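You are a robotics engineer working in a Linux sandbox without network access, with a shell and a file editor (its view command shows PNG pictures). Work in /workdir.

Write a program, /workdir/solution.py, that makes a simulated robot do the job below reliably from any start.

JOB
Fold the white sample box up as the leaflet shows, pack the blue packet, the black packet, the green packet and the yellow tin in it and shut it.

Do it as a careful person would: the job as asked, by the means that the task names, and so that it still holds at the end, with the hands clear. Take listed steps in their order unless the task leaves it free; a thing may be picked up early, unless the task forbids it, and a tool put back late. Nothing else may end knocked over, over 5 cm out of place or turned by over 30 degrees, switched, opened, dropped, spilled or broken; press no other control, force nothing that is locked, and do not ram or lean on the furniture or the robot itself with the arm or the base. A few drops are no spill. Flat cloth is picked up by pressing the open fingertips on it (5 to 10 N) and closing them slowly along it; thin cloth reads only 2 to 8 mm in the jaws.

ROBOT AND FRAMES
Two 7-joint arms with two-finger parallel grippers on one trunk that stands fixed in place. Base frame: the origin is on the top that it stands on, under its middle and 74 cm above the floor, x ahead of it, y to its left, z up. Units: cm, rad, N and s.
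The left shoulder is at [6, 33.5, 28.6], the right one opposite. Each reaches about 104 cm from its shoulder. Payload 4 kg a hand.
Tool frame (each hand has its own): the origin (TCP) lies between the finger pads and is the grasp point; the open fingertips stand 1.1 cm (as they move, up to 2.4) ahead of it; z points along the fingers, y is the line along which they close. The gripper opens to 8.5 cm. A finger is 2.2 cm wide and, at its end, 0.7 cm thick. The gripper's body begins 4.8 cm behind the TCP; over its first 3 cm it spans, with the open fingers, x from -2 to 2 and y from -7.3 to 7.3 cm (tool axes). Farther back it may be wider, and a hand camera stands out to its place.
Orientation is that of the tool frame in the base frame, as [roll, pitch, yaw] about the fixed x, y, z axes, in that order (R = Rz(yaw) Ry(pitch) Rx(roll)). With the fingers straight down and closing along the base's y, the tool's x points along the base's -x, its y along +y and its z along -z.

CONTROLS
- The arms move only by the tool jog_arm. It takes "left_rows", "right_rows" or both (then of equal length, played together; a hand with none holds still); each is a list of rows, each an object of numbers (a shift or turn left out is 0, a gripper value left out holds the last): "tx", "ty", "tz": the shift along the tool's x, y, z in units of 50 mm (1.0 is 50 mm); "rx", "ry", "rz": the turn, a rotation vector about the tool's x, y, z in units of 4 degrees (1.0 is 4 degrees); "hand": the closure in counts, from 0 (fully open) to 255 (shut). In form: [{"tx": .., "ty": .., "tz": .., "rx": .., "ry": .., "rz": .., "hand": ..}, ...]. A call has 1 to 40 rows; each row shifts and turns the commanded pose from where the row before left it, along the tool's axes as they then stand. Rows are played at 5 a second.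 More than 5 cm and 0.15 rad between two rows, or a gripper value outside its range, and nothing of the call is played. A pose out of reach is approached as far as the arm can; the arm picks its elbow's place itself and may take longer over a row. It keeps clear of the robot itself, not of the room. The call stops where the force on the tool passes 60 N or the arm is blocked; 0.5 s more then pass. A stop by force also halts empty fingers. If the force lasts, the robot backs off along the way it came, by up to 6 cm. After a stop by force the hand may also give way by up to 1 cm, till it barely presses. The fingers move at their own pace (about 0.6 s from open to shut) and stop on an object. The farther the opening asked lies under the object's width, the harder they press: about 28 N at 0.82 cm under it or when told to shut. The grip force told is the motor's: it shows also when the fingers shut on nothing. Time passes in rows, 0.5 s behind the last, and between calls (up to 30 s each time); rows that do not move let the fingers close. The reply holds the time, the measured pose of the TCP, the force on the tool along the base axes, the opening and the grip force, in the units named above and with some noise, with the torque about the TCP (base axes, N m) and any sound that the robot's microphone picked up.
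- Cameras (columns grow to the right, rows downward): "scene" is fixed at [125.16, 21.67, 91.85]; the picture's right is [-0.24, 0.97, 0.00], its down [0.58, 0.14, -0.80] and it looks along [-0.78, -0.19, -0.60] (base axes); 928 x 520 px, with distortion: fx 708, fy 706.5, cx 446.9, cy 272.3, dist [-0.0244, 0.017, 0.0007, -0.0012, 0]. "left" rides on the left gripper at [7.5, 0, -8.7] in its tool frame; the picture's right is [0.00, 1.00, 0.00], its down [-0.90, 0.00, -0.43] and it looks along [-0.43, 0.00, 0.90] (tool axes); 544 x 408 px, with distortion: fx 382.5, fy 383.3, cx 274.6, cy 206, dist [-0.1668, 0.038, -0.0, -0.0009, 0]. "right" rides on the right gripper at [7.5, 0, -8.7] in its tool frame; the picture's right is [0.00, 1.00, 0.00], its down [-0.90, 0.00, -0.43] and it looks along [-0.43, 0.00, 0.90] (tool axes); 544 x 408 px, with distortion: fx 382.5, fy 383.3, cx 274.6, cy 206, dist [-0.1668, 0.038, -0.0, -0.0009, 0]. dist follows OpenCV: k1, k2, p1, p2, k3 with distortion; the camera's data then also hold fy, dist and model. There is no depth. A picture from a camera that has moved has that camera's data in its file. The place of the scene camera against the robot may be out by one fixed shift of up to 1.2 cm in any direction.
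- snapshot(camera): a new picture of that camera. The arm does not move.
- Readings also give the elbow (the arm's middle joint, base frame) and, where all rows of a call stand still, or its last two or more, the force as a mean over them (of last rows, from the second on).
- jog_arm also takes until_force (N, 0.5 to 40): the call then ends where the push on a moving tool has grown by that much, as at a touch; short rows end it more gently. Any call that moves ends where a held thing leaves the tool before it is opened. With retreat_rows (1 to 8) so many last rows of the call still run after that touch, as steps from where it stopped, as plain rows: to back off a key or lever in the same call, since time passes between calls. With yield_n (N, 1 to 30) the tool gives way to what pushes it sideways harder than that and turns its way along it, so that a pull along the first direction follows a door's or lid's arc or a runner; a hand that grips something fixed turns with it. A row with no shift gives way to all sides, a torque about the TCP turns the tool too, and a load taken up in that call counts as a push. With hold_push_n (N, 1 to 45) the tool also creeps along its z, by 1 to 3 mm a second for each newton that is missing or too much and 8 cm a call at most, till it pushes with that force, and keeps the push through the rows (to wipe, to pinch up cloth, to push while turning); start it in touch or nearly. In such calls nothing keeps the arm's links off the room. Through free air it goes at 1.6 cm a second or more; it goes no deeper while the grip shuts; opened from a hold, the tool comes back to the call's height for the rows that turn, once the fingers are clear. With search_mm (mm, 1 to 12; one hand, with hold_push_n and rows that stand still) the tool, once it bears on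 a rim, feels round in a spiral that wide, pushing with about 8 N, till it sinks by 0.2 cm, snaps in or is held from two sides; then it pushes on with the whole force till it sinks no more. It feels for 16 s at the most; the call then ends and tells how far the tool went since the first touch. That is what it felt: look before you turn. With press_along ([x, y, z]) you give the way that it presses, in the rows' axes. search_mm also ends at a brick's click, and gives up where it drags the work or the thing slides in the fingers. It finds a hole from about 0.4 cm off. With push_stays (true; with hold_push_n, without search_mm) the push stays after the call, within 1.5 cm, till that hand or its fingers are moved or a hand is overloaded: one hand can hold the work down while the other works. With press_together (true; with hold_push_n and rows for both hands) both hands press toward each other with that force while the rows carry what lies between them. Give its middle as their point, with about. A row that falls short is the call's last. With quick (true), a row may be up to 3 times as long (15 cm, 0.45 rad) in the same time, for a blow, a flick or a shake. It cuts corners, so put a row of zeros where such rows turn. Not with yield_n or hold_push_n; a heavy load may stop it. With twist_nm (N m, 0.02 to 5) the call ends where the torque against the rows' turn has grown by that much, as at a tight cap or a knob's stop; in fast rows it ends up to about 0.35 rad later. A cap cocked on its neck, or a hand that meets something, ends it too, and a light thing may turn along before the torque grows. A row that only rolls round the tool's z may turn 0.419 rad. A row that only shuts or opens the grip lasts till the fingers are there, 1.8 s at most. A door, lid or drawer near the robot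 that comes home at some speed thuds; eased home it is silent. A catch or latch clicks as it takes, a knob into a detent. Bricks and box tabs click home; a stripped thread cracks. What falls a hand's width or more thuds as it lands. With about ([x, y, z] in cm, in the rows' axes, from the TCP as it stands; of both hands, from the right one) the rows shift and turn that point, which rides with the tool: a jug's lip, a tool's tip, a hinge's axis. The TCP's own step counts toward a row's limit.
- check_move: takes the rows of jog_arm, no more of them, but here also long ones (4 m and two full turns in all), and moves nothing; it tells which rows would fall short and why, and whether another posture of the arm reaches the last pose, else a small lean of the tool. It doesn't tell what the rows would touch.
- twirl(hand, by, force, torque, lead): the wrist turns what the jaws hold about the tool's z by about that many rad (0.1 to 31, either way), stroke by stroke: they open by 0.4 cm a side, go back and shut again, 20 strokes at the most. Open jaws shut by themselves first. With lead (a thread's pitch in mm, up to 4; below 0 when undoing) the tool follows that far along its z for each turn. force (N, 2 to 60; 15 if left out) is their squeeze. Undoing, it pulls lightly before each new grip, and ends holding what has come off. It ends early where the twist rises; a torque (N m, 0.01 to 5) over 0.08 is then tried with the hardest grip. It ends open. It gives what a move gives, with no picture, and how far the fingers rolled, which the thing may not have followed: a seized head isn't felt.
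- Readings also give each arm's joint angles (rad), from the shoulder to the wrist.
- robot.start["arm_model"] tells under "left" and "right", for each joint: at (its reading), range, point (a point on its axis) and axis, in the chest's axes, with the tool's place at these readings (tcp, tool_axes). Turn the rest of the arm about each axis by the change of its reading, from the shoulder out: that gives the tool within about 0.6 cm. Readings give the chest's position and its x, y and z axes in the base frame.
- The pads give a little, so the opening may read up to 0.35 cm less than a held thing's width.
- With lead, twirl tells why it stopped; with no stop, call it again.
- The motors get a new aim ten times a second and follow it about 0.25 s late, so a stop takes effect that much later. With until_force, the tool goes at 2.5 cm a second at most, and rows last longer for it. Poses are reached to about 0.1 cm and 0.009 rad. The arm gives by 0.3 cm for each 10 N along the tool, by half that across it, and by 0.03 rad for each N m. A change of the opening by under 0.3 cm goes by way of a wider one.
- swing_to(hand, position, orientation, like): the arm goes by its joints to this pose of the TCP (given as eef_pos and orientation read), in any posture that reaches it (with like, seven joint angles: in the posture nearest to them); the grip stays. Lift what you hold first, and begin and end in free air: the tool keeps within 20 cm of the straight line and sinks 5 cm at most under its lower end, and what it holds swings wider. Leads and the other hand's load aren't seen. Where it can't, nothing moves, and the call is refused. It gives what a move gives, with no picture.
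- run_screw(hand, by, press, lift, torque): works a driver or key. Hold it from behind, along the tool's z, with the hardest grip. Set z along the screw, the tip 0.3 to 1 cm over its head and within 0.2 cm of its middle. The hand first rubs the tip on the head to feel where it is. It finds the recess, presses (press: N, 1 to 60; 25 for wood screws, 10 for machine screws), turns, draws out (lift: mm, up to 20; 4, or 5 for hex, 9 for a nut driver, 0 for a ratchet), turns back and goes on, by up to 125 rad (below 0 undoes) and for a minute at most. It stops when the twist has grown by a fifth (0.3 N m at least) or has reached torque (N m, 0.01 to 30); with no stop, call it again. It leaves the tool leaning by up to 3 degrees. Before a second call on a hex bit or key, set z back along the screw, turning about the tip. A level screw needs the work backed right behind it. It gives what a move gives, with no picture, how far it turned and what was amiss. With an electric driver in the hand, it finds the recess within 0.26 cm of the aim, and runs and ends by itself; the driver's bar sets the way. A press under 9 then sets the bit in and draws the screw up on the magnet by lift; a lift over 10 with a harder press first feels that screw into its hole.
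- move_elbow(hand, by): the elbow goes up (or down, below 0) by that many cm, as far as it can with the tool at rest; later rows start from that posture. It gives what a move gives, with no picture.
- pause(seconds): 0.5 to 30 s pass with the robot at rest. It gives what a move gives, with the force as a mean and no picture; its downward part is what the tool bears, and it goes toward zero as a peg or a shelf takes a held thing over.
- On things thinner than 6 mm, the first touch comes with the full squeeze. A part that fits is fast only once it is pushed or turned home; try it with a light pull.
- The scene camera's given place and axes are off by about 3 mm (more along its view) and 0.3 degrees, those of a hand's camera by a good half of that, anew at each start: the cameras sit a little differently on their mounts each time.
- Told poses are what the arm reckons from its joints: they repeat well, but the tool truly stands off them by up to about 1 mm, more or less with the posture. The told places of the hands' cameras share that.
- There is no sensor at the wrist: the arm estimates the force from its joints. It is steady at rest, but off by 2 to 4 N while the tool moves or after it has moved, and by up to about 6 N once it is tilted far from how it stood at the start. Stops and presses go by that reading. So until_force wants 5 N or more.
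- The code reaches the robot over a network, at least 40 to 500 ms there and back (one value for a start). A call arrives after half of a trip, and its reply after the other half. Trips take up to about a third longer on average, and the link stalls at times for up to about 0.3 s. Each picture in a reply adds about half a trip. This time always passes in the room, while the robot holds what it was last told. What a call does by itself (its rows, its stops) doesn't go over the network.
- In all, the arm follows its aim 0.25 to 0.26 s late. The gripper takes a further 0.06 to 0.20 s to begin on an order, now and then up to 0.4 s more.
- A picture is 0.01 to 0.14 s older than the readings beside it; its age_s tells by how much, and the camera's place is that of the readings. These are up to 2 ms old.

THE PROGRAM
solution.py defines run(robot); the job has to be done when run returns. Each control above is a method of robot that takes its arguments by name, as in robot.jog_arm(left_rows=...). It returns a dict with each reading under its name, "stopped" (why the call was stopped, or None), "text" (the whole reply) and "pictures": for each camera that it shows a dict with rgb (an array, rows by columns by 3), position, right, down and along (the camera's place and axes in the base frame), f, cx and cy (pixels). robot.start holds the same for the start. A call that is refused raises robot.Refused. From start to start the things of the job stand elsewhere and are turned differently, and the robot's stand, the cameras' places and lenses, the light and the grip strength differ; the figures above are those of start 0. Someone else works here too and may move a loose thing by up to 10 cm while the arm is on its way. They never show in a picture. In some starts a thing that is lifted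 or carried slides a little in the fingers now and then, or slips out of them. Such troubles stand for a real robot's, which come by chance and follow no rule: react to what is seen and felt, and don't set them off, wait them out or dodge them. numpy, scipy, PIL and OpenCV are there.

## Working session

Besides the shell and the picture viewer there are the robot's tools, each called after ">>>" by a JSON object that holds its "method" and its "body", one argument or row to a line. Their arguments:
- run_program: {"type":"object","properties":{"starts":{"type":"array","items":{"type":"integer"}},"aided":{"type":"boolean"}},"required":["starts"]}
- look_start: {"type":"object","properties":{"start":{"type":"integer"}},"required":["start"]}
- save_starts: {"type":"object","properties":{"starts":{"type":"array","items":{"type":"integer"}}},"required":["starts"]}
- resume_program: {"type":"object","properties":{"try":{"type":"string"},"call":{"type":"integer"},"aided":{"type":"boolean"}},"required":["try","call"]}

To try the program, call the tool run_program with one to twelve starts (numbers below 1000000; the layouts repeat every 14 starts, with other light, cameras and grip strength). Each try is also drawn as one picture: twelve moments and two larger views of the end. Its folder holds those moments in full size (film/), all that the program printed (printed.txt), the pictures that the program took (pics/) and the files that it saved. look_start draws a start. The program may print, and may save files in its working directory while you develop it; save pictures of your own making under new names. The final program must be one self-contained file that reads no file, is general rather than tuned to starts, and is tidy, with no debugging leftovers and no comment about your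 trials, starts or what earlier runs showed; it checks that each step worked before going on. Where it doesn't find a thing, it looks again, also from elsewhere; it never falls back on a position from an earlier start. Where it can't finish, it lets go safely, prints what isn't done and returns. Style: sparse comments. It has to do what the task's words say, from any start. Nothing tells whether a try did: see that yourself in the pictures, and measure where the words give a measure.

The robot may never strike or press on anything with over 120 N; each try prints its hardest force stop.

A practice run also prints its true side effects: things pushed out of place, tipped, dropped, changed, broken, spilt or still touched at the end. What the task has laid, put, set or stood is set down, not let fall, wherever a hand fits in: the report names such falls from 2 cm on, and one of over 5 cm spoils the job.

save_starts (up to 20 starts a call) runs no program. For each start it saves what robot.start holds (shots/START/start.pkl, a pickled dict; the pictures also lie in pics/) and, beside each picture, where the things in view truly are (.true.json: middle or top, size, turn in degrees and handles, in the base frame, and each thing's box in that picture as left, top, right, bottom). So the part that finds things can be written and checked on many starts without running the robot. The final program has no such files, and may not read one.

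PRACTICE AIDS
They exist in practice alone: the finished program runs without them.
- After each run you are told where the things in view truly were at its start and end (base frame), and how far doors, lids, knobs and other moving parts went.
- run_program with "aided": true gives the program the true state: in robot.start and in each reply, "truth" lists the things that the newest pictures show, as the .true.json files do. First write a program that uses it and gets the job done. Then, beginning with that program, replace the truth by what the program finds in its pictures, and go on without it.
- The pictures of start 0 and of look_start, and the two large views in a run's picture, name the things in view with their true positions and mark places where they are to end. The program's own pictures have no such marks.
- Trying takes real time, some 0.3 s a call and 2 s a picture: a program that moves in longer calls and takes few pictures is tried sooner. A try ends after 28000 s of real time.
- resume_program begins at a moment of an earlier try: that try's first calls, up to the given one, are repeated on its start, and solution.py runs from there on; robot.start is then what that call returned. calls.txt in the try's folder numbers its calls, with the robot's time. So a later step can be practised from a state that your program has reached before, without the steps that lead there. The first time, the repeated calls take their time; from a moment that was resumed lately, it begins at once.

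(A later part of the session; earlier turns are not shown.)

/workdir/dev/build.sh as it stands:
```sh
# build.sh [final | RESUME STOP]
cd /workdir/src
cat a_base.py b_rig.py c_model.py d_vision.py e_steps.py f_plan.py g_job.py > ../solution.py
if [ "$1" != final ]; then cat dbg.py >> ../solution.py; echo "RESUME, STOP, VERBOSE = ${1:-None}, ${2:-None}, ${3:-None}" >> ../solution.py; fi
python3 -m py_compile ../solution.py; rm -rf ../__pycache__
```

```bash
cd /workdir; cat src/g_job.py
```

```text
# ---------------------------------------------------------------- the job

SURVEY = ((30, 22, -150), (42, 14, -90), (27, 15, -10), (56, 36, 0), (36, 46, 80), (46, 10, 30))
MOST_SETBACKS, MOST_REPAIRS = 8, 4
HOLDING = 28
RESTS = ((40, 40), (32, 22), (30, 56), (55, 45), (14, 63))
Load = namedtuple('Load', 'name grasp gap source level')


class Act:
    """Plays a step's stretches at the box's place."""

    def __init__(self, rig, choice, place, angles):
        self.rig, self.worker, self.other, self.angles = rig, choice.hand, choice.helper, angles
        self.place, self.held_at = place, place

    def work(self, poses, step=1.):
        self.rig.go(self.worker, placed(self.place, poses), step)

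    def help(self, poses, step=1., **options):
        self.rig.go(OTHER[self.worker], placed(self.held_at, poses), step, **options)

    def hold(self, share=1.):
        self.rig.press(OTHER[self.worker], placed(self.held_at, self.other['press'])[1], share * HOLDING)

    def settle_on(self, pose, out):
        """Corrects the box's place by where the pressing fingers really meet its edge."""
        for _ in range(4):
            miss = (to_local(self.place, self.rig.pose(self.worker)[0]) - pose[0]) @ out
            if abs(miss) < .08:
                break
            self.place = self.place + to_base((0, 0, self.place[2]), miss * out)
            need(displaced(self.place, self.held_at) < 1.6, 'the blank gives way')
            self.work([pose], .4)

    def bears(self, pose, direction):
        """Share of the intended push that meets resistance."""
        direction = to_base((0, 0, self.place[2]), direction)
        intended = self.rig.give(self.worker) @ placed(self.place, [pose])[0][3]
        return self.rig.lag(self.worker) @ direction / (intended @ direction)


class Job:
    def __init__(self, robot):
        self.rig, self.groups = Rig(robot), all_steps()
        self.place, self.angles, self.things, self.packed = None, {}, {}, {}
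        self.whites, self.glare, self.views, self.surveyed, self.repairs = {}, Counter(), [], False, 0
        self.planner = self.rechecked = self.last = self.load = self.handled = None

    @property
    def box(self):
        return self.place, self.angles

    @property
    def height(self):
        return max(box_points(self.angles)[:, 2].max() + 4, 9)

    # ---- looking

    def shoot(self, camera):
        view = View(camera, self.rig.picture(camera), {h: self.rig.body(h) for h in HANDS}, self.rig.room)
        if camera in self.whites:
            view.balance(*self.whites[camera])
        return view

    def tour(self, height):
        views = []
        for k in range(len(SURVEY)):
            goals = {}
            for hand, (x, y, azimuth) in zip(HANDS, (SURVEY[k], SURVEY[k - 2])):
                camera_side = np.r_[polar(azimuth * SIDE[hand]), 0]
                goals[hand] = np.array([x, y * SIDE[hand], height]), facing(-Z, camera_side), OPEN
            self.rig.travel(goals, height)
            views += [self.shoot(camera) for camera in HANDS + ('scene',) * (k in (1, 4))]
        return views

    def survey(self):
        views = []
        for height in (40, 36, 44):
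            views += self.tour(height)
            for camera in HANDS + ('scene',):
                own = [v for v in views if v.camera == camera]
                self.whites[camera] = guess_white(own)
                self.glare[camera] = np.mean([v.burnt.all(-1).mean() for v in own])
            for view in views:
                view.balance(*self.whites[view.camera])
            self.place = find_box(views, {})
            roomy = Room(views, self.place, {}).roomy
            found = {name: find_thing(views, name, self.box, roomy) for name in THINGS}
            self.things = {name: place for name, (place, quality) in found.items() if quality > .3}
            seen = box_match(views, *self.box)[0] > .75
            if seen and len(self.things) == len(THINGS):
                break
        need(seen, 'the flat box was not found')
        need(len(self.things) == len(THINGS), 'not found: ' + ', '.join(set(THINGS) - set(self.things)))
        self.rig.room = Room(views, self.place, self.things)
        self.planner = Planner(self.rig.room)
        self.look_at_box((0, 6), count=2)
        self.map_room(views + self.views)
        self.surveyed = True

    def map_room(self, views):
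        """Looks straight down past the nearest tall things, to learn how much of the space before them is free."""
        wanted = (norm(GROUND[..., :2] - self.place[:2]) < 36) & (from_columns(GROUND) > 5) & (GROUND[..., 0] > 2)
        for left in range(3, -1, -1):
            room = self.rig.room = self.planner.room = Room(views, self.place, self.things)
            tall = GROUND[wanted & room.solid[..., 11]]
            if not left or not len(tall):
                break
            spot = tall[(norm(tall[:, :2] - self.place[:2]) - tall[:, 0] / 2).argmin()]
            wanted &= norm(GROUND - spot) > 12
            try:
                views.append(self.look_at_spot(spot, height=52, tilts=(21, 14)))
            except Trouble as trouble:
                print('Setback:', trouble)

    def bring(self, goals, poses=(), sight=None, height=0):
        """Moves hands to their goals; an idle one waits clear of the coming poses and of a line of sight."""
        if len(goals) == 1:
            (hand, goal), = goals.items()
            idle = OTHER[hand]
            busy = np.array([balls(hand, *pose[:2], OPEN)[0] for pose in (goal, *poses)])

            def clearance(pose):
                own = balls(idle, *pose[:2], OPEN)[0]
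                seen = 99 if sight is None else (norm(own[:, None] - sight) - RADII[:, None]).min() - 3
                return min(apart(own, busy).min(), seen, 8) - norm(pose[0] - now[0]) / 100
            now = self.rig.pose(idle)
            rests = [(np.array([x, y * SIDE[idle], 38.]), facing(-Z, np.array([x - 6, (y - 33.5) * SIDE[idle], 0])))
                     for x, y in RESTS]
            rest = max(rests + [now] * int(now[0][2] > 28), key=clearance)
            goals = goals if rest is now else {**goals, idle: rest}
        self.rig.travel(goals, max(height, self.height))

    def look(self, focus, around, earlier=(), height=40, tilts=(18, 4, -10), toward=None):
        """A picture from above, from another side than the earlier ones."""
        def liking(hand, pose):
            p, R = self.rig.pose(hand)
            alike = max((view.axes[0] @ pose[1][:, 1] for view in earlier), default=0)
            effort = norm(pose[0] - p) / 40 + abs(posture(hand, *pose[:2])[6] - self.rig.joints(hand)[6]) / 2
            return (toward(pose[1][:, 0]) if toward else 0) - effort - 2.5 * max(alike, -.3) - 30 * self.glare[hand]
        hand, pose = self.planner.viewpoint(focus, height, tilts, liking)
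        self.bring({hand: pose}, sight=np.concatenate([around + (pose[0] - around) * u for u in (.1, .35, .6, .85)]))
        return self.shoot(hand)

    def look_at_spot(self, spot, earlier=(), **manner):
        return self.look(spot, spot + 10 * np.array([X, Y, -X, -Y]), earlier, **manner)

    def look_at_box(self, focus=(0, 0), loose=(), shapes=(), count=1, **manner):
        """Measures the box's place and the hinges named in loose, and tells its shape from the other ones given."""
        def fit(place):
            fits = [fit_box(views, place, angles) for angles in (self.angles, *shapes)]
            best = max(fits, key=lambda fit: fit[2] + 4 * (fit is fits[0]))
            place, angles, _ = fit_box(views, *best[:2], loose, .4) if loose else best
            return box_match(views, place, angles)[0], place, angles

        views = []
        for _ in range(count + 2):
            views.append(self.look(to_base(self.place, (*focus, 0)), to_base(self.place, box_points(self.angles, 8)),
                                   views, toward=lambda side: abs(side[:2] @ polar(self.place[2])), **manner))
            if len(views) < count:
                continue
            best = fit(self.place)
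            if best[0] < .85:
                near = norm(GROUND[..., :2] - self.place[:2]) < 16
                moved = fit(find_box(views, best[2], near, self.place[2] + np.arange(-60, 61, 5)))
                best = moved if moved[0] > best[0] + .05 else best
            if best[0] >= .85:
                break
        need(best[0] > .75, 'the box does not look as it should')
        self.place, self.angles, self.views = *best[1:], views
        for name, at in self.things.items():
            if in_view(views, name, at) and fit_thing(views, name, at, self.box)[1] < .3:
                self.find(name)

    def find(self, name):
        """Looks for a thing near its last place, then all over the table."""
        last, views = self.things[name] * [1, 1, 0], []
        for attempt in range(4):
            views += [self.look_at_spot(last, views)] if attempt < 2 else self.tour(40)
            place, quality = find_thing(views, name, self.box, self.rig.room.roomy & (
                norm(GROUND - last) < (22 if attempt < 2 else 200)))
            if quality > (.5, .3, .45, .45)[attempt]:
                self.things[name] = place
                return
        raise Trouble(f'the {name} is not to be found')

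    def recover(self, name):
        """Finds a thing after a mishap, which may have left a packet lying on its side."""
        self.find(name)
        view, flat = self.look_at_spot(self.things[name] * [1, 1, 0]), name.removesuffix(TIPPED)
        place = self.things.pop(name)
        fits = {shape: fit_thing([view], shape, place, self.box) for shape in SIZES if shape.startswith(flat)}
        self.handled = max(fits, key=lambda shape: fits[shape][1] - .15 * (shape != flat))
        self.things[self.handled] = fits[self.handled][0] if fits[self.handled][1] > .5 else place

    def box_stayed(self, hand):
        """A hovering hand's picture can only raise a doubt, which a look from above then settles."""
        near, before = [self.shoot(hand)], self.place
        share = box_match(near, *self.box)[0]
        other = fit_box(near, *self.box, step=1.5)[0]
        if share > .6 and (displaced(before, other) < 1.4 or box_match(near, other, self.angles)[0] < share + .08):
            return True
        if self.rechecked is not None and displaced(before, self.rechecked) < .7:
            return True
        self.look_at_box((0, 6))
        self.rechecked = before
        return False

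    # ---- moving things

    def packed_places(self):
        return {name: np.r_[to_base(self.place, at * [1, 1, 0])[:2], at[2] + self.place[2]]
                for name, at in self.packed.items()}

    def others(self, name):
        return {other: at for other, at in {**self.things, **self.packed_places()}.items() if other != name}

    def obstacles(self, name):
        box = to_base(self.place, box_points(self.angles, 1))
        walls = [box[box[:, 2] * u > .9] * [1, 1, u] for u in (1, .8, .6, .4, .2)]
        rims = [edge_points(np.array_split(solid(other, at), 2)[1], .7) * [1, 1, u]
                for other, at in self.others(name).items() for u in (1, .5)]
        return cKDTree(np.concatenate(walls + rims))

    def carry(self, name, hand, grasp, target, level=0.):
        """Picks a thing up and sets it down at target. False if it was not where it had been seen."""
        rig, source, self.handled = self.rig, self.things[name], name

        def at(place, z, gap=None):
            return placed(place, [(grasp.p + z * Z, grasp.R, gap)])[0]
        self.planner.failed_moves.append((hand, grasp, source))
        self.bring({hand: at(source, 7, grasp.opening)}, [at(source, 0), at((source + target) / 2, 7), at(target, 0)])
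        seen, quality = fit_thing([self.shoot(hand)], name, source, self.box)
        seen[2] = source[2] + wrap(2 * (seen[2] - source[2])) / 2
        if quality < .3 or norm(seen[:2] - source[:2]) > 1.5 or abs(seen[2] - source[2]) > 15:
            self.find(name)
            return False
        on_card = CARD * on_grid([to_base(self.place, mid) for mid, _ in panels(self.angles).values()])
        lying = from_grid(on_card, seen[None])[0]
        rig.go(hand, [at(seen, 7)], 2)
        rig.lower(hand, at(seen, lying))
        held = rig.grip(hand, grasp.width - 1)
        need(held > grasp.width - .7, f'the {name} is not between the fingers')
        rig.carrying, self.things[name] = hand, seen
        self.load = Load(name, grasp, held, seen, lying)
        self.set_down(target, level)
        self.planner.failed_moves.pop()
        return True

    def still_held(self):
        hand = self.rig.carrying
        if self.rig.gap(hand) > self.load.gap - .4 and self.rig.reading[hand + '_gripper_force'] > 8:
            return True
        self.things[self.load.name] = np.r_[self.rig.pose(hand)[0][:2], self.load.source[2]]
        self.rig.carrying = None
        return False

    def set_down(self, place, level):
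        rig, hand, (name, grasp, *_) = self.rig, self.rig.carrying, self.load
        pose = placed(place, [(grasp.p + level * Z, grasp.R, None)])[0]
        rig.travel({hand: raised(pose, 7)}, 12.5)
        need(self.still_held(), f'the {name} slipped out')
        for _ in range(2):
            if rig.pose(hand)[0][2] > pose[0][2] + .8:
                rig.play({hand: [pose]}, .5, until_force=8)
        need(self.still_held(), f'the {name} slipped out')
        need(rig.pose(hand)[0][2] < pose[0][2] + 1.2, f'the {name} does not go down')
        rig.grip(hand, max(grasp.width, self.load.gap) + .8)
        rig.carrying, self.things[name] = None, place
        rig.rise(hand, self.height + 1)

    def drag(self, name, hand, touch, target):
        """Draws a thing over the table, with the fingertips on its top."""
        rig, source, self.handled = self.rig, self.things[name], name
        start, end = (placed(at, [(touch.p, touch.R, touch.opening)])[0] for at in (source, target))
        self.planner.failed_moves.append((hand, touch, source))
        self.bring({hand: raised(start, 7)}, [start, end])
        rig.lower(hand, raised(start, .5))
        rig.press(hand, start, 12)
        rig.play({hand: [(rig.aim[hand][0] + target - source, end[1])]}, .5, until_force=20)
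        rig.rise(hand, self.height + 1)
        self.things[name] = target
        self.find(name)

    def clearings(self, name):
        """Places that a thing can be dragged to and then grasped at, and their merits."""
        room, source = self.rig.room, self.things[name]
        targets = source + [(*length * polar(a), 0) for a in range(0, 360, 20) for length in (4, 7, 10)]
        outline = spread(base_outline(name), np.linspace(source, targets, 7).reshape(-1, 3))
        box = cKDTree(to_base(self.place, box_points(self.angles, 1))[:, :2])
        free = np.min([room.free(outline), from_columns(outline), box.query(outline[..., :2])[0],
                       from_grid(room.inland, outline) - 1,
                       *(from_thing(*other, outline) for other in self.others(name).items())], (0, 2)).reshape(7, -1)
        merits = (self.planner.graspable(name, targets, self.obstacles(name)) + free[-1].clip(max=4) / 2
                  - norm(targets - source) / 8)
        good = free.min(0) > min(free[0, 0] - .1, .8)
        return targets[good], merits[good]

    def spots(self, name, zones=()):
        """Free places for a thing on the table, and their merits. zones: points to keep off, most urgent first."""
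        room, radius = self.rig.room, norm(footprint(name)).max()
        zones = [to_base(self.place, box_points(self.angles, 2)), *zones]
        points = GROUND[::2, ::2].reshape(-1, 3)
        points = points[(from_grid(room.inland, points) > 3.5) & (room.free(points) > radius + 2)
                        & (from_columns(points) > radius + 3)]
        spare = np.min([from_thing(*other, points) - radius for other in self.others(name).items()], 0).clip(max=5)
        away = np.array([cKDTree(zone[:, :2]).query(points[:, :2])[0] - radius for zone in zones])
        line = np.linspace(self.things[name] * [1, 1, 0], points, 12)[2:-2] + 14 * Z
        barred = np.minimum(room.free(line), from_columns(line)).min(0) < 4
        merits = (4 * np.cumprod(away > 1.5, 0).mean(0) + 3 * (away.min(0) > 1.5) + np.clip(away.min(0), 0, 9) / 4
                  + spare / 3 + np.minimum(from_grid(room.inland, points), 7) / 3
                  + np.minimum(room.free(points), from_columns(points)).clip(max=10) / 4
                  - np.maximum(12 - points[:, 0], 0) / 3 - norm(points[:, :2] - self.things[name][:2]) / 40 - 5 * barred)
        good = (spare > 1) & (away[:2].min(0) > 1.2)
        yaws = np.arange(0, 360, 30)
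        return (points[good, None] + yaws[:, None] * Z).reshape(-1, 3), merits[good].repeat(len(yaws))

    def park(self, name, spots, merits):
        """Moves a thing to one of the spots or, where it lies badly for a grasp, into the open first."""
        for action, holds, targets, worst in ((self.carry, grasps, (spots, merits), 4),
                                              (self.drag, touches, self.clearings(name), np.inf),
                                              (self.carry, grasps, (spots, merits), np.inf)):
            move = self.planner.transfer(holds(name), self.things[name], *targets, self.obstacles(name), worst)
            if move:
                action(name, *move)
                return
        raise Trouble(f'no hand can move the {name}')

    def slots(self, name):
        """Places for a thing in the box, and their merits."""
        slot = SLOTS[name.removesuffix(TIPPED)]
        local = np.array([(*slot, yaw) for yaw in (90, 270)] + list(itertools.product(
            np.arange(-6, 6.1, .5), np.arange(-5, 5.1, .5), range(0, 360, 90))))
        outline = base_outline(name)
        inside = (abs(spread(outline, local)[..., :2] - (0, .55)) < (7.8, 6.45)).all((1, 2))
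        places = np.c_[to_base(self.place, local * [1, 1, 0])[:, :2], local[:, 2] + self.place[2]]
        spare = np.min([from_thing(*other, spread(outline, places)).min(1) for other in self.others(name).items()], 0)
        merits = (4 * np.minimum(spare, .5) - 1.5 * norm(local[:, :2] - slot)
                  - 3 * (local[:, 2] % 180 == 0) * ('tin' not in name))
        return places[inside & (spare > .1)], merits[inside & (spare > .1)]

    def pack(self, name):
        name = name if name in self.things else name + TIPPED
        slots, merits = self.slots(name)
        obstacles = self.obstacles(name)
        need(len(slots), f'there is no room for the {name}')
        move = self.planner.transfer(grasps(name), self.things[name], slots, merits, obstacles, 2.6)
        if not move:  # it goes first to where a hand that reaches into the box can take it
            best, (spots, merits) = slots[np.argsort(-merits)[:8]], self.spots(name)
            return self.park(name, spots, merits + 2 * self.planner.graspable(name, spots, obstacles, best))
        if not self.carry(name, *move, CARD):
            return False
        self.look_at_box()
        need(self.stowed(name), f'the {name} does not lie well in the box')
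        return True

    def stowed(self, name, slack=0.):
        """Counts a thing as packed if it is seen in the box, clear of where the lid's flap and wings will come down."""
        place, quality = fit_thing(self.views, name, self.things[name], self.box, .2, [0])
        corners = to_local(self.place, solid(name, place))[:, :2]
        if in_view(self.views, name, place) and quality < .3 or (abs(corners - (0, .9)) - slack > (8, 7.1)).any():
            return False
        del self.things[name]
        self.packed[name] = np.r_[to_local(self.place, place * [1, 1, 0])[:2], place[2] - self.place[2]]
        return True

    def review(self):
        """What has come undone while packing goes back on the list. An ear that stands out would block the back wall."""
        ears = [Ear(s, 1, True) for s in SIGNS if ear_angle(self.views, *self.box, ('ear', s, 1)) < 76]
        undone = []
        for name, place in reversed(self.packed_places().items()):
            del self.packed[name]
            self.things[name] = place
            if ears or not self.stowed(name, .6):
                undone.insert(0, [Pack(name.removesuffix(TIPPED))])
        self.groups = [ears] * bool(ears) + undone + self.groups
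        self.repairs += bool(ears or undone)

    def in_the_way(self, points, places):
        hits = touching(self.things, points, places)
        return [name for name, hit in zip(self.things, hits.any(0)) if hit]

    def relocate(self):
        """Slides the box some way toward a better place, or first puts aside what lies in its path."""
        path, held, options = self.planner.relocation(self.groups, *self.box, self.things)
        points = box_points(self.angles, 2)
        blocked = touching(self.things, points, path).any(1)
        free = np.argmax(blocked[1:]) if blocked[1:].any() else len(path) - 1
        runs = np.minimum(np.cumprod(held, 0).sum(0) - 1, min(free, 10) if is_flat(self.angles) else free)
        if free < min(3, len(path) - 1):
            name = self.in_the_way(points, path[free + 1][None])[0]
            return self.park(name, *self.spots(name, spread(points, path[free + 1:])))
        best = np.argmax([run - 2 * way.drawback - 9 * (run < 1) - self.planner.doubts[hand, way.foot]
                          for run, (way, hand) in zip(runs, options)])
        (way, hand), path = options[best], path[:runs[best] + 1]
        self.slide(hand, way, path)

    def slide(self, hand, way, path):
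        rig = self.rig
        self.bring({hand: placed(self.place, [way.hover])[0]}, [placed(at, way['take'])[0] for at in path[::2]])
        if not self.box_stayed(hand):
            return
        rig.go(hand, placed(self.place, [way.hover]), 2)
        rig.lower(hand, placed(self.place, way['take'])[0])
        rig.go(hand, placed(self.place, way['hold'] * 3), .5)
        path = np.r_[[self.place], ndimage.uniform_filter1d(path, 3, 0)[1:-1], path[-1:]]
        try:
            rig.go(hand, [placed(at, way['hold'])[0] for at in path], 1, .06)
        finally:
            p, R = rig.pose(hand)
            self.place = min(path, key=lambda at: norm(to_base(at, way['hold'][0][0]) - p)
                             + 10 * norm(turn_between(to_base(at, p, way['hold'][0][1])[1], R)))
        rig.go(hand, placed(self.place, way['take'] * 3 + [way.hover]), 2)
        self.look_at_box((0, 6))

    # ---- folding

    def fold(self, choice):
        step, ways = choice.step, {OTHER[choice.hand]: choice.helper, choice.hand: choice.work}
        ways = {hand: way for hand, way in ways.items() if way}
        zone = np.concatenate([step.sweep(self.angles)] + [way.low() for way in ways.values()])
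        for name in self.in_the_way(zone, self.place[None]):
            return self.park(name, *self.spots(name, [to_base(self.place, zone)]))
        self.bring({hand: placed(self.place, [way.hover])[0] for hand, way in ways.items()},
                   placed(self.place, choice.work.keys))
        if not self.box_stayed(choice.hand):
            return False
        self.planner.doubts[choice] += 1
        self.last = step
        for hand, way in ways.items():
            self.rig.go(hand, placed(self.place, [way.hover]), 2)
            self.rig.lower(hand, placed(self.place, way.poses[:1])[0])
        step.perform(Act(self.rig, choice, *self.box), choice.work)
        self.rig.disentangle(self.height, list(reversed(ways)))
        before, self.angles = self.angles, {**self.angles, **step.goal}
        self.look_at_box(step.focus, [step.name], [{**before, **shape} for shape in [{}] + step.halfway],
                         step.looks, **step.manner)
        need(step.reached(self.angles), f'the fold stands at only {self.angles[step.name]} degrees')
        return True

    def unload(self):
        """A load goes back to where it lay, else to a free spot."""
        rig, hand, (name, grasp, _, place, level) = self.rig, self.rig.carrying, self.load
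        spots, merits = self.spots(name)
        merits = merits + self.planner.can_hold(hand, grasp, grasp.width + .8, spots, self.obstacles(name))
        for _ in range(4):
            with suppress(Trouble):
                return self.still_held() and self.set_down(place, level)
            merits[norm(spots[:, :2] - place[:2]) < 10] = -np.inf
            if not rig.carrying or not np.isfinite(merits).any():
                break
            place, level = spots[merits.argmax()], 0
        rig.carrying = None

    def let_go(self):
        rig = self.rig
        rig.wait(.5)
        if rig.carrying:
            self.unload()
        for hand in HANDS:
            rig.aim[hand] = rig.pose(hand)
            if rig.pose(hand)[0][2] < 25:
                rig.play({hand: [(*rig.aim[hand], min(rig.gap(hand) + 1.2, OPEN))] * 3})
        rig.disentangle(self.height + 3)

    def advance(self):
        self.handled = None
        if isinstance(self.groups[0][0], (Pack, Back)) and self.repairs < MOST_REPAIRS:
            self.review()
        choice = self.planner.choose(self.groups[0], *self.box)
        if not choice:
            return self.relocate()
        if self.pack(choice.step.name) if isinstance(choice.step, Pack) else self.fold(choice):
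            self.tick_off(choice.step)
            return True

    def tick_off(self, step):
        self.angles = {**self.angles, **step.goal}
        self.groups[0].remove(step)
        self.groups = [group for group in self.groups if group]

    def take_stock(self):
        """After a setback: how does the thing last handled lie, and how far has the last fold come?"""
        step = self.last
        if step not in self.groups[0]:
            self.look_at_box((0, 4), count=2)
        else:
            shapes = [{**self.angles, **shape} for shape in ({name: 0 for name in step.goal}, step.goal, *step.halfway)]
            self.look_at_box(step.focus, [step.name], shapes, 2, **step.manner)
        if self.handled in self.things:
            self.recover(self.handled)
        if step in self.groups[0]:
            if step.shows and step.reached(self.angles):
                self.tick_off(step)
                return True
            self.last = self.groups[0][self.groups[0].index(step)] = step.remedy(self.angles)

    def withdraw(self):
        self.let_go()
        self.rig.travel({hand: ready(hand) for hand in HANDS}, self.height)

    def run(self):
        setbacks, idle, upset = 0, 0, False
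        while self.groups:
            need(idle < 20, 'the work makes no headway')
            try:
                if upset:
                    self.withdraw()
                if not self.surveyed:
                    self.survey()
                done = upset and self.take_stock() or self.advance()
                setbacks, idle, upset = (0, 0, False) if done else (setbacks, idle + 1, False)
            except Trouble as trouble:
                print('Setback:', trouble)
                setbacks, upset = setbacks + 1, True
                need(setbacks < MOST_SETBACKS, trouble)


def run(robot):
    job = Job(robot)
    try:
        job.run()
        print('The box is folded, packed and shut.')
    except Trouble as trouble:
        print(f'Stopped, as {trouble}. Not done:', ', '.join(str(step.name) for group in job.groups for step in group))
    try:
        job.withdraw()
    except Trouble as trouble:
        print('The hands could not draw back all the way:', trouble)
```

```bash
cd /workdir; sh dev/build.sh; cat src/dbg.py; grep -n "class Lid" -A110 src/e_steps.py
```

```text
# ======== development only
import pickle, time, os, traceback, builtins
np.set_printoptions(precision=2, suppress=True, linewidth=170)
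TRUTH, NCALL, JOB, T0 = {}, [0], [None], time.time()
def log(*a):
    with open('log.txt', 'a') as f: builtins.print(*a, file=f)
def print(*a): log('##', ' '.join(map(str, a))[:110])
SHORT = {('side',-1):'left side',('side',1):'right side','front':'front wall','top':'wall top','inner':'inner wall','back':'back wall','lid':'lid','flap':'flap'}
def nm(k): return k if isinstance(k, str) else k[0][0] + ''.join('-+'[x > 0] for x in k[1:])
_call = Rig.call
def call(self, control, **kw):
    NCALL[0] += 1
    if control == 'swing_to': log('     swing', NCALL[0], kw['hand'], self.joints(kw['hand']))
    r = _call(self, control, **kw)
    if r.get('truth') and r.get('pictures'):
        self.fresh = {t['name'].replace('white sample box ', ''): t for t in r['truth']}; TRUTH.update(self.fresh)
    extra = [l for l in r['text'].split('\n') if l and not l.startswith(('left_', 'right_', 'clock', 'chest', 'left joints allow', 'right joints allow', 'taken', 'stops so far', 'head pan'))]
    if extra and control != 'move_elbow' and 'left the tool' not in extra[0]: log('     >>', NCALL[0], control, ' | '.join(extra).split('; the commanded')[0][:150])
    return r
Rig.call = call
def true_place():
    t = TRUTH.get('inside')
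    if t: return np.r_[(np.array(t['top']) - to_base((0, 0, t['yaw']), (0, .17, 0)))[:2], t['yaw']]
def state(job):
    s = 'at %s' % np.round(np.r_[job.place[:2], wrap(job.place[2])], 1); tp = true_place()
    if tp is not None: s += ' err %s %.1f' % (to_local(tp, job.place * [1, 1, 0])[:2], wrap(job.place[2] - tp[2]))
    return s
def true_angles(skip=()):
    return ' '.join('%s=%.0f' % (''.join(w[0] for w in k.split()) + ('ng' if 'wing' in k else ''), v['now']) for k, v in sorted(TRUTH.items()) if 'now' in v and abs(v['now']) > 1 and not any(w in k for w in skip))
def wrapm(cls, name, before=None, after=None):
    f = getattr(cls, name)
    def g(self, *a, **k):
        if before: before(self, *a, **k)
        r = f(self, *a, **k)
        if after: after(self, r, *a, **k)
        return r
    setattr(cls, name, g)
def stamp(j): return '[%d %.0fs %.0fr]' % (NCALL[0], j.rig.reading['clock'], time.time() - T0)
KEEP = []
_init = View.__init__
def vinit(self, camera, picture, bodies, room=None):
    self.raw = (camera, picture, bodies); _init(self, camera, picture, bodies, room)
View.__init__ = vinit
def looked(j, r, focus=None, loose=(), *a, **k):
    if loose or box_match(j.views, *j.box)[0] < .9: log('   look', state(j), 'm%.2f' % box_match(j.views, *j.box)[0], 'n%d' % len(j.views), *['%s=%d' % (nm(n), j.angles.get(n, 0)) for n in loose], '|', true_angles(('ear', 'side') if 'front' in j.angles or 'inner' in j.angles else ()) if loose else '')
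    pickle.dump(([v.raw for v in j.views], j.place, j.angles, loose, dict(TRUTH), j.whites), open('look%03d.pkl' % NCALL[0], 'wb'))
def save(j):
    pickle.dump(dict(room=j.rig.room.__dict__, place=j.place, angles=j.angles, things=j.things, packed=j.packed, whites=j.whites, glare=j.glare, views=[v.raw for v in j.views], todo=[s.name for g in j.groups for s in g]), open('state%03d.pkl' % NCALL[0], 'wb'))
def therr(j, n): return '' if n not in TRUTH or n not in j.things else 'err %s' % (j.things[n][:2] - TRUTH[n]['centre'][:2])
wrapm(Job, 'look_at_box', None, looked)
wrapm(Job, 'advance', save)
wrapm(Job, 'map_room', None, lambda j, r, vs: pickle.dump(([v.raw for v in vs], j.place, j.things, j.whites), open('survey.pkl', 'wb')))
wrapm(Job, 'survey', None, lambda j, r: log(stamp(j), 'survey', state(j), *['%s %s' % (n[:3], np.round(p).astype(int)) for n, p in j.things.items()]))
wrapm(Job, 'fold', lambda j, c: log(stamp(j), 'FOLD', nm(c.step.name), c.hand, c.step.works.index(c.work), c.work.helpers.index(c.helper)))
wrapm(Job, 'slide', lambda j, h, w, p: log(stamp(j), 'SLIDE', h, np.round(w.poses[0][0]), w.drawback, 'to', np.round(np.r_[p[-1][:2], wrap(p[-1][2])], 1), len(p)))
wrapm(Job, 'carry', lambda j, n, h, g, t, l=0: log(stamp(j), 'PACK' if l else 'PARK', n, h, 'db%.1f' % g.drawback, np.round(j.things[n]), '->', np.round(t), therr(j, n)))
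wrapm(Job, 'drag', lambda j, n, h, g, t: log(stamp(j), 'DRAG', n, h, 'db%.1f' % g.drawback, np.round(j.things[n]), '->', np.round(t)))
wrapm(Job, 'find', None, lambda j, r, n: log('   found', n, np.round(j.things[n]), therr(j, n)))
wrapm(Job, 'recover', None, lambda j, r, n: log('   recovered', j.handled, np.round(j.things[j.handled], 1), TRUTH.get(n.removesuffix(TIPPED), {}).get('centre')))
wrapm(Job, 'box_stayed', None, lambda j, r, h: log('   hover', r, state(j)) if not r else None)
wrapm(Act, 'bears', None, lambda a, r, p, d: log('   settle %.2f bears %.2f' % (displaced(a.held_at, a.place), r)))
wrapm(Rig, 'press', None, lambda g, r, h, t, f: log('   press', h, 'F', np.round(g.reading[h + '_force']), 'miss', g.pose(h)[0] - t[0]) if abs(g.reading[h + '_force'][2] - f) > 6 else 0)
_review = Job.review
def review(j):
    n = j.repairs; _review(j)
    if j.repairs > n: log('## review', [ear_angle(j.views, *j.box, ('ear', s, 1)) for s in SIGNS], [s.name for g in j.groups for s in g])
Job.review = review
SHOTS = []
def wound(g, r, h):
    d = g.joints(h) - posture(h, *g.pose(h))
    if abs(d[0]) > 1.3: log('     wound', NCALL[0], h, g.joints(h), g.pose(h)[0])
wrapm(Rig, 'straighten', None, wound)
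def verbose(act, hand):
    if not VERBOSE or JOB[0].last.name not in VERBOSE[0]: return
    g = act.rig; p = to_local(act.place, g.pose(hand)[0]); B = spin(Z, np.radians(act.place[2]))
    s = '%s p %s lag %s F %s gap %.2f' % (hand[0], p, g.lag(hand) @ B, np.round(g.reading[hand + '_force'] @ B), g.gap(hand))
    line = [f.line for f in traceback.extract_stack() if f.name in ('perform', 'lock', 'experiment')][-1]
    if len(VERBOSE) > 4 and not any(w in line for w in VERBOSE[4]): return log('     ', NCALL[0], line[:24], s)
    pic = g.picture('scene'); v = View('scene', pic, {}); u = v.project(to_base(act.place, (0, -8 if JOB[0].last.name == 'front' else 16 if JOB[0].last.name == 'back' else 3, 8))).astype(int)
    im = cv2.getRectSubPix(np.asarray(pic['rgb']), (300, 225), (float(u[0]), float(u[1])))
    tag = (line[line.find('['):].replace("'", '').split(',')[0] if '[' in line else line[4:14])[:10]
    SHOTS.append(cv2.putText(im.copy(), tag, (3, 14), 0, .5, (255, 0, 0), 1))
    cv2.imwrite('shots%d.png' % ((len(SHOTS) - 1) // 16), np.vstack([np.hstack((SHOTS[(len(SHOTS) - 1) // 16 * 16:] + [0 * im] * 16)[i:i + 4]) for i in range(0, 16, 4)])[..., ::-1])
    tp = true_place()
    log('     ', NCALL[0], tag, s, '|', true_angles(VERBOSE[1]), '|', *(() if tp is None else (to_local(act.place, tp * [1, 1, 0])[:2], '%.0f z%.1f' % (wrap(tp[2] - act.place[2]), TRUTH['inside']['top'][2]))))
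wrapm(Act, 'work', None, lambda a, r, *k: verbose(a, a.worker))
wrapm(Act, 'help', None, lambda a, r, *k, **o: verbose(a, OTHER[a.worker]))
_survey = Job.survey
def survey(self):
    JOB[0] = self
    global RESUME
    if isinstance(RESUME, list):
        def when(r): return float(open('/workdir/runs/%s/calls.txt' % r[0]).read().split('\n')[r[1] - 1].split()[1])
        RESUME = '/workdir/runs/%s/state%03d.pkl' % min(RESUME, key=lambda r: abs(when(r) - self.rig.reading['clock']))
        log(RESUME)
    if RESUME:
        d = pickle.load(open(RESUME, 'rb')); room = Room.__new__(Room); room.__dict__.update(d['room'])
        self.rig.room, self.planner = room, Planner(room)
        self.place, self.angles, self.things, self.packed, self.whites = (d[k] for k in ('place', 'angles', 'things', 'packed', 'whites'))
        self.glare = d.get('glare', Counter())
        self.views = [View(*raw, room) for raw in d['views']]
        for v in self.views: v.balance(*self.whites[v.camera])
        self.groups = [g for g in ([s for s in g if s.name in d['todo'] + ['back'] * ('back' not in self.angles)] for g in self.groups) if g]
        NCALL[0] = int(RESUME[-7:-4]); self.surveyed = True
        if VERBOSE and len(VERBOSE) > 3: stay = Job.box_stayed; Job.box_stayed = lambda j, h: (stay(j, h), setattr(j, 'place', j.place + (j.planner.doubts.total() == 0) * to_base((0, 0, j.place[2]), VERBOSE[3])))[0]
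    else: _survey(self)
Job.survey = survey
_adv = Job.advance
def adv(self):
    if STOP and STOP not in [s.name for g in self.groups for s in g] or VERBOSE and self.planner.doubts.total() >= VERBOSE[2]: save(self); self.groups = []; return True
    return _adv(self)
Job.advance = adv
_rinit = Rig.__init__
def rinit(self, robot):
    if 'left_eef_pos' not in robot.start: robot.start.update(robot.pause(seconds=.5)); NCALL[0] += 1
    _rinit(self, robot)
Rig.__init__ = rinit
_run = run
def run(robot):
    try: _run(robot)
    except Exception: log(traceback.format_exc()); raise
    log('END', '%.0fr' % (time.time() - T0), true_angles())
315:class Lid(Step):
316-    """Raises the back wall, tips the lid over its hinge, tucks the flap in and presses the lid level."""
317-    name, goal, least = 'lid', {'back': 90, 'lid': 90, 'flap': 90}, 85
318-    feet, looks, manner = [(0, -7.6, 1.5), (0, 7.6, 1.5), (0, 0, 6.5)], 2, {'tilts': (-20, -8), 'height': 26}
319-    halfway = [{'back': back, 'lid': lid, 'flap': flap}
320-               for back, lid, flap in ((52, 15, 58), (52, 52, 58), (85, 60, 58), (90, 82, 90))]
321-
322-    def __init__(self):
323-        def on_lid(a, s):
324-            return [7.66, 5.26] + s * polar(90 + a) + .15 * polar(a)
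325-
326-        def on_flap(short, a):
327-            return [7.66, 5.26] + 14.27 * polar(180 - short) + 2.2 * polar(180 - short + a) + .15 * polar(90 - short + a)
328-
329-        work = Way(
330-            up=[rear(*p) for p in ((29, 4), (24.8, 4), (23.5, 6), (20.5, 10.3), (16, 14), (12.8, 14.3), (10, 11.5),
331-                                   (7.9, 8.6))],
332-            wait=[rear(9.5, 8.4)],
333-            start=[rear(*on_lid(a, 3.5), -3 * Y) for a in (5, 20)],
334-            tip=[rear(*on_lid(a, 3.5), -3 * Y) for a in (35, 45)] + [rear(*on_lid(60, 3.2), -3 * Y - 2 * Z)],
335-            slip=[rear(*on_lid(a, s), -3 * Y) for a, s in ((42, 3.2), (38, 2.2), (38, 1.4))],
336-            pin=[rear(*on_lid(a, 1.25), -3 * Y - f * Z) for a, f in ((50, 7), (60, 13))],
337-            leave=[rear(*on_lid(60, 1.25)), rear(9, 9)])
338-        work.helpers = [Way(
339-            pinch=pinch,
340-            let_go=pinch[:1] * 3 + [raised(pinch[0], 5), (pinch[0][0] + 5 * Z - 6 * Y, *pinch[0][1:3]), fore(-13, 7)],
341-            stop=[fore(-12, 2), fore(-7.85, 2)],
342-            duck=[fore(-7.85, 2.5, 30)],
343-            rise=[fore(-12, 4, 30), fore(-12, 9.5, 15)],
344-            crease=[fore(y, z, 15) for y, z in ((-8.5, 9.5), (-6.5, 8.4), (-4, 7.3))],
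345-            reach=[fore(-12, 9.5, 15), fore(-12, 14, 15), fore(*on_flap(30, 59) + [-.7, 1.3], 15)],
346-            tuck=[fore(*on_flap(*pair), 15) for pair in ((30, 59), (27, 85), (24, 110), (19, 120), (13, 114))],
347-            over=[fore(-8, 7, 15), fore(-8, 11, 10), fore(-3, 11, 5)],
348-            press=[fore(-3, 7), fore(-3, 5.35)],
349-            leave=[fore(-3, 6.2), fore(-3, 10)]) for pinch in front_pinches()]
350-        self.works = [work]
351-
352-    def sweep(self, angles):
353-        return np.concatenate([box_points({**angles, 'back': a, 'lid': b}) for a, b in ((25, 0), (55, 10), (90, 0))])
354-
355-    def perform(self, act, way):
356-        other = act.other
357-        act.help(other['pinch'])
358-        act.work(way['up'], 1.2)
359-        act.rig.wait(2)
360-        act.work(way['wait'])
361-        act.help(other['let_go'], 3)
362-        act.help(other['stop'], 1.2)
363-        act.work(way['start'], .6)
364-        act.help(other['duck'], .6)
365-        act.work(way['tip'], .6)
366-        act.work(way['slip'] + way['pin'], .4)  # the fingers slide to the hinge only while the lid is steep
367-        act.help(other['rise'], 2)
368-        if act.angles.get('lid', 0) > 30:  # a try that failed may have flattened the flap
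369-            act.help(other['crease'], .4)
370-            act.rig.wait(2)
371-            act.help(other['crease'][::-1], .6)
372-        act.help(other['reach'], 2)
373-        act.help(other['tuck'], .4)
374-        act.help(other['over'], 1.2)
375-        act.help(other['press'], .5, until_force=20)
376-        act.rig.wait(3)
377-        act.work(way['leave'], .5)
378-        act.help(other['leave'][:1], .3)
379-        act.help(other['leave'][1:], 2)
380-
381-    def remedy(self, angles):
382-        kind = Shut if angles.get('lid', 0) > 72 and angles.get('back', 0) > 80 else Lid
383-        return self if type(self) is kind else kind()
384-
385-
386-class Shut(Lid):
387-    """Presses home a lid that is tucked in but stands proud."""
388-
389-    def __init__(self):
390-        self.works = [Way(hover=4, press=[nudge((0, -4, 8), toward), nudge((0, -4, 5.4), toward, push=-8 * Z)],
391-                          leave=[nudge((0, -4, z), toward) for z in (6.2, 8)]) for toward in (Y, -Y)]
392-
393-    def sweep(self, angles):
394-        return box_points(angles)
395-
396-    def perform(self, act, way):
397-        act.work(way['press'], .4)
398-        act.rig.wait(4)
399-        act.work(way['leave'], .3)
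400-
401-
402-@cache
403-def grasps(name):
404-    """Ways to hold a thing, in its own frame."""
405-    found = []
406-    for lean, roll, spare in itertools.product(range(-45, 46, 15), range(0, 360, 45 if 'tin' in name else 90), (2.5, 1.2)):
407-        width = SIZES[name][roll % 180 == 0]
408-        R = spin(Z, np.radians(roll)) @ spin(Y, np.radians(lean)) @ facing(-Z, X)
409-        drawback = abs(lean) / 30 + (abs(lean) > 30) + (lean > 30) + 2 * (width > SIZES[name][1]) + 1.5 * (spare < 2)
410-        found.append(Grasp(tip((0, 0, .5 + .9 * abs(sin(lean))), R, width)[0], R, width, min(width + spare, OPEN), drawback))
411-    return sorted(found, key=lambda grasp: grasp.drawback)
412-
413-
414-@cache
415-def touches(name):
416-    """Ways to bear on a thing's top with the fingertips, in its own frame."""
417-    found = []
418-    for lean, turn, side, off in itertools.product((0, 20, 40, 55), range(0, 360, 30), SIGNS, (0, .8, 1.5)):
419-        back = np.r_[polar(turn), 0]
420-        R = facing(down(-back, lean), side * back)
421-        if from_thing(name, np.zeros(3), off * back) < -.6:
422-            p = tip(off * back + SIZES[name][2] * Z, R, 1, 1.1 * side * R[:, 0] * (lean > 0))[0]
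423-            found.append(Grasp(p, R, .2, 1, lean / 40 + 1.5 * off))
424-    return found
425-
```

>>> {"method": "run_program", "body": {
  "starts": [236,243],
  "aided": true
}}

```text
start 236: the program ran to its end; ended at 1794 s after 668 calls; force stops 0; side effects: none; picture: runs/086_start236/film.png
truly, at the start (base frame, cm): white sample box middle [10.7, -12.7, 0.2], turned 142.0 degrees; blue packet middle [33.4, -12.9, 1.0], turned -136.0 degrees; white sample box inside top [10.6, -12.8, 0.3], turned 142.0 degrees; black packet middle [12.2, 11.3, 0.9], turned -162.0 degrees; green packet middle [26.6, 7.0, 1.0], turned -69.0 degrees; yellow tin middle [35.1, -2.1, 0.9], turned 135.0 degrees; white sample box left front ear middle [25.9, -11.4, 0.2], turned to -0.0 degrees (shut 90.0, open 0.0); white sample box left side middle [19.6, -19.5, 0.2], turned to 0.0 degrees (shut 90.0, open 0.0); white sample box inner wall middle [20.5, -0.1, 0.2], turned to -0.0 degrees (shut 90.0, open 0.0); white sample box wall top middle [18.8, -2.3, 0.2], turned to -0.0 degrees (shut 90.0, open 0.0); white sample box left back ear middle [13.3, -27.6, 0.2], turned to 0.0 degrees (shut 90.0, open 0.0); white sample box front wall middle [17.0, -4.6, 0.2], turned to -0.0 degrees (shut 90.0, open 0.0)
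truly, at the end (base frame, cm): white sample box middle [36.8, -7.4, 0.2], turned -4.0 degrees; white sample box wall top middle [36.3, -14.7, 5.4], turned to 73.4 degrees (shut 90.0, open 0.0); white sample box front wall middle [36.2, -15.0, 2.7], turned to 89.7 degrees (shut 90.0, open 0.0); white sample box inner wall middle [36.3, -14.3, 2.9], turned to 105.5 degrees (shut 90.0, open 0.0); white sample box lid flap middle [36.3, -13.9, 3.0], turned to 86.9 degrees (shut 90.0, open 0.0)
truly, parts that move: white sample box left front ear turns from 90 (shut) to 0 (open) degrees: -0 at the start, -31.6 to 158 on the way, 89.6 at the end; white sample box left side turns from 90 (shut) to 0 (open) degrees: 0 at the start, 0 to 147.8 on the way, 89.3 at the end; white sample box inner wall turns from 90 (shut) to 0 (open) degrees: -0 at the start, -0.1 to 122.4 on the way, 105.5 at the end; white sample box wall top turns from 90 (shut) to 0 (open) degrees: -0 at the start, -0 to 81 on the way, 73.4 at the end; white sample box left back ear turns from 90 (shut) to 0 (open) degrees: 0 at the start, -31.6 to 153.5 on the way, 89.7 at the end; white sample box front wall turns from 90 (shut) to 0 (open) degrees: -0 at the start, -0.1 to 90.6 on the way, 89.7 at the end; white sample box back wall turns from 90 (shut) to 0 (open) degrees: -0 at the start, -0.6 to 87.6 on the way, 87.6 at the end; white sample box lid turns from 90 (shut) to 0 (open) degrees: -0 at the start, -0.1 to 92.9 on the way, 92.9 at the end

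start 243: the program ran to its end; ended at 1525 s after 555 calls; force stops 0; side effects: none; picture: runs/086_start243/film.png
truly, at the start (base frame, cm): white sample box middle [13.4, -16.3, 0.2], turned 33.0 degrees; blue packet middle [28.7, -50.5, 1.0], turned 32.0 degrees; white sample box inside top [13.4, -16.1, 0.3], turned 33.0 degrees; black packet middle [31.7, -34.6, 0.9], turned -74.0 degrees; green packet middle [39.3, -39.4, 1.0], turned -49.0 degrees; leaflet middle [26.7, 8.0, 13.3], turned -49.0 degrees; white sample box right side middle [22.9, -10.2, 0.2], turned to -0.0 degrees (shut 90.0, open 0.0); white sample box right front ear middle [28.4, -18.8, 0.2], turned to -0.0 degrees (shut 90.0, open 0.0); white sample box right back ear middle [17.3, -1.6, 0.2], turned to 0.0 degrees (shut 90.0, open 0.0); white sample box inner wall middle [22.1, -29.6, 0.2], turned to -0.0 degrees (shut 90.0, open 0.0); white sample box wall top middle [20.6, -27.3, 0.2], turned to -0.0 degrees (shut 90.0, open 0.0); white sample box right lid wing middle [11.0, 6.3, 0.2], turned to 0.0 degrees (shut 90.0, open 0.0); white sample box front wall middle [19.0, -24.8, 0.2], turned to -0.0 degrees (shut 90.0, open 0.0); white sample box back wall middle [7.9, -7.7, 0.2], turned to -0.0 degrees (shut 90.0, open 0.0); white sample box lid middle [2.6, 0.5, 0.2], turned to -0.0 degrees (shut 90.0, open 0.0)
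truly, at the end (base frame, cm): white sample box middle [31.2, -31.8, 0.2], turned -137.0 degrees; blue packet middle [32.1, -27.6, 1.3], turned -48.0 degrees; white sample box inside top [31.3, -32.0, 0.3], turned -137.0 degrees; black packet middle [31.0, -36.5, 1.2], turned -49.0 degrees; green packet middle [26.9, -31.5, 1.3], turned 132.0 degrees; yellow tin middle [36.0, -33.6, 1.2], turned -136.0 degrees; white sample box lid middle [31.6, -32.2, 5.2], turned to 90.5 degrees (shut 90.0, open 0.0); white sample box back wall middle [36.4, -37.5, 2.7], turned to 90.0 degrees (shut 90.0, open 0.0); white sample box left back ear middle [40.5, -33.3, 2.7], turned to 89.6 degrees (shut 90.0, open 0.0); white sample box right back ear middle [31.9, -41.2, 2.7], turned to 89.6 degrees (shut 90.0, open 0.0); white sample box left lid wing middle [37.3, -26.6, 3.3], turned to 95.2 degrees (shut 90.0, open 0.0); white sample box right lid wing middle [25.4, -37.4, 3.3], turned to 94.9 degrees (shut 90.0, open 0.0); white sample box wall top middle [26.2, -26.4, 5.3], turned to 80.0 degrees (shut 90.0, open 0.0); white sample box left side middle [37.6, -26.0, 2.7], turned to 89.2 degrees (shut 90.0, open 0.0); white sample box right side middle [24.8, -37.7, 2.7], turned to 89.2 degrees (shut 90.0, open 0.0); white sample box lid flap middle [26.7, -27.0, 3.0], turned to 89.7 degrees (shut 90.0, open 0.0)
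truly, parts that move: white sample box right side turns from 90 (shut) to 0 (open) degrees: -0 at the start, -0 to 146.5 on the way, 89.2 at the end; white sample box right front ear turns from 90 (shut) to 0 (open) degrees: -0 at the start, -27.9 to 156.1 on the way, 89.6 at the end; white sample box right back ear turns from 90 (shut) to 0 (open) degrees: 0 at the start, -27.9 to 153.3 on the way, 89.6 at the end; white sample box inner wall turns from 90 (shut) to 0 (open) degrees: -0 at the start, -0.2 to 112.1 on the way, 99 at the end; white sample box wall top turns from 90 (shut) to 0 (open) degrees: -0 at the start, -0 to 85.5 on the way, 80 at the end; white sample box right lid wing turns from 90 (shut) to 0 (open) degrees: 0 at the start, 0 to 168.1 on the way, 94.9 at the end; white sample box front wall turns from 90 (shut) to 0 (open) degrees: -0 at the start, -0.1 to 90.6 on the way, 89.5 at the end; white sample box back wall turns from 90 (shut) to 0 (open) degrees: -0 at the start, -0.4 to 90.5 on the way, 90 at the end
```

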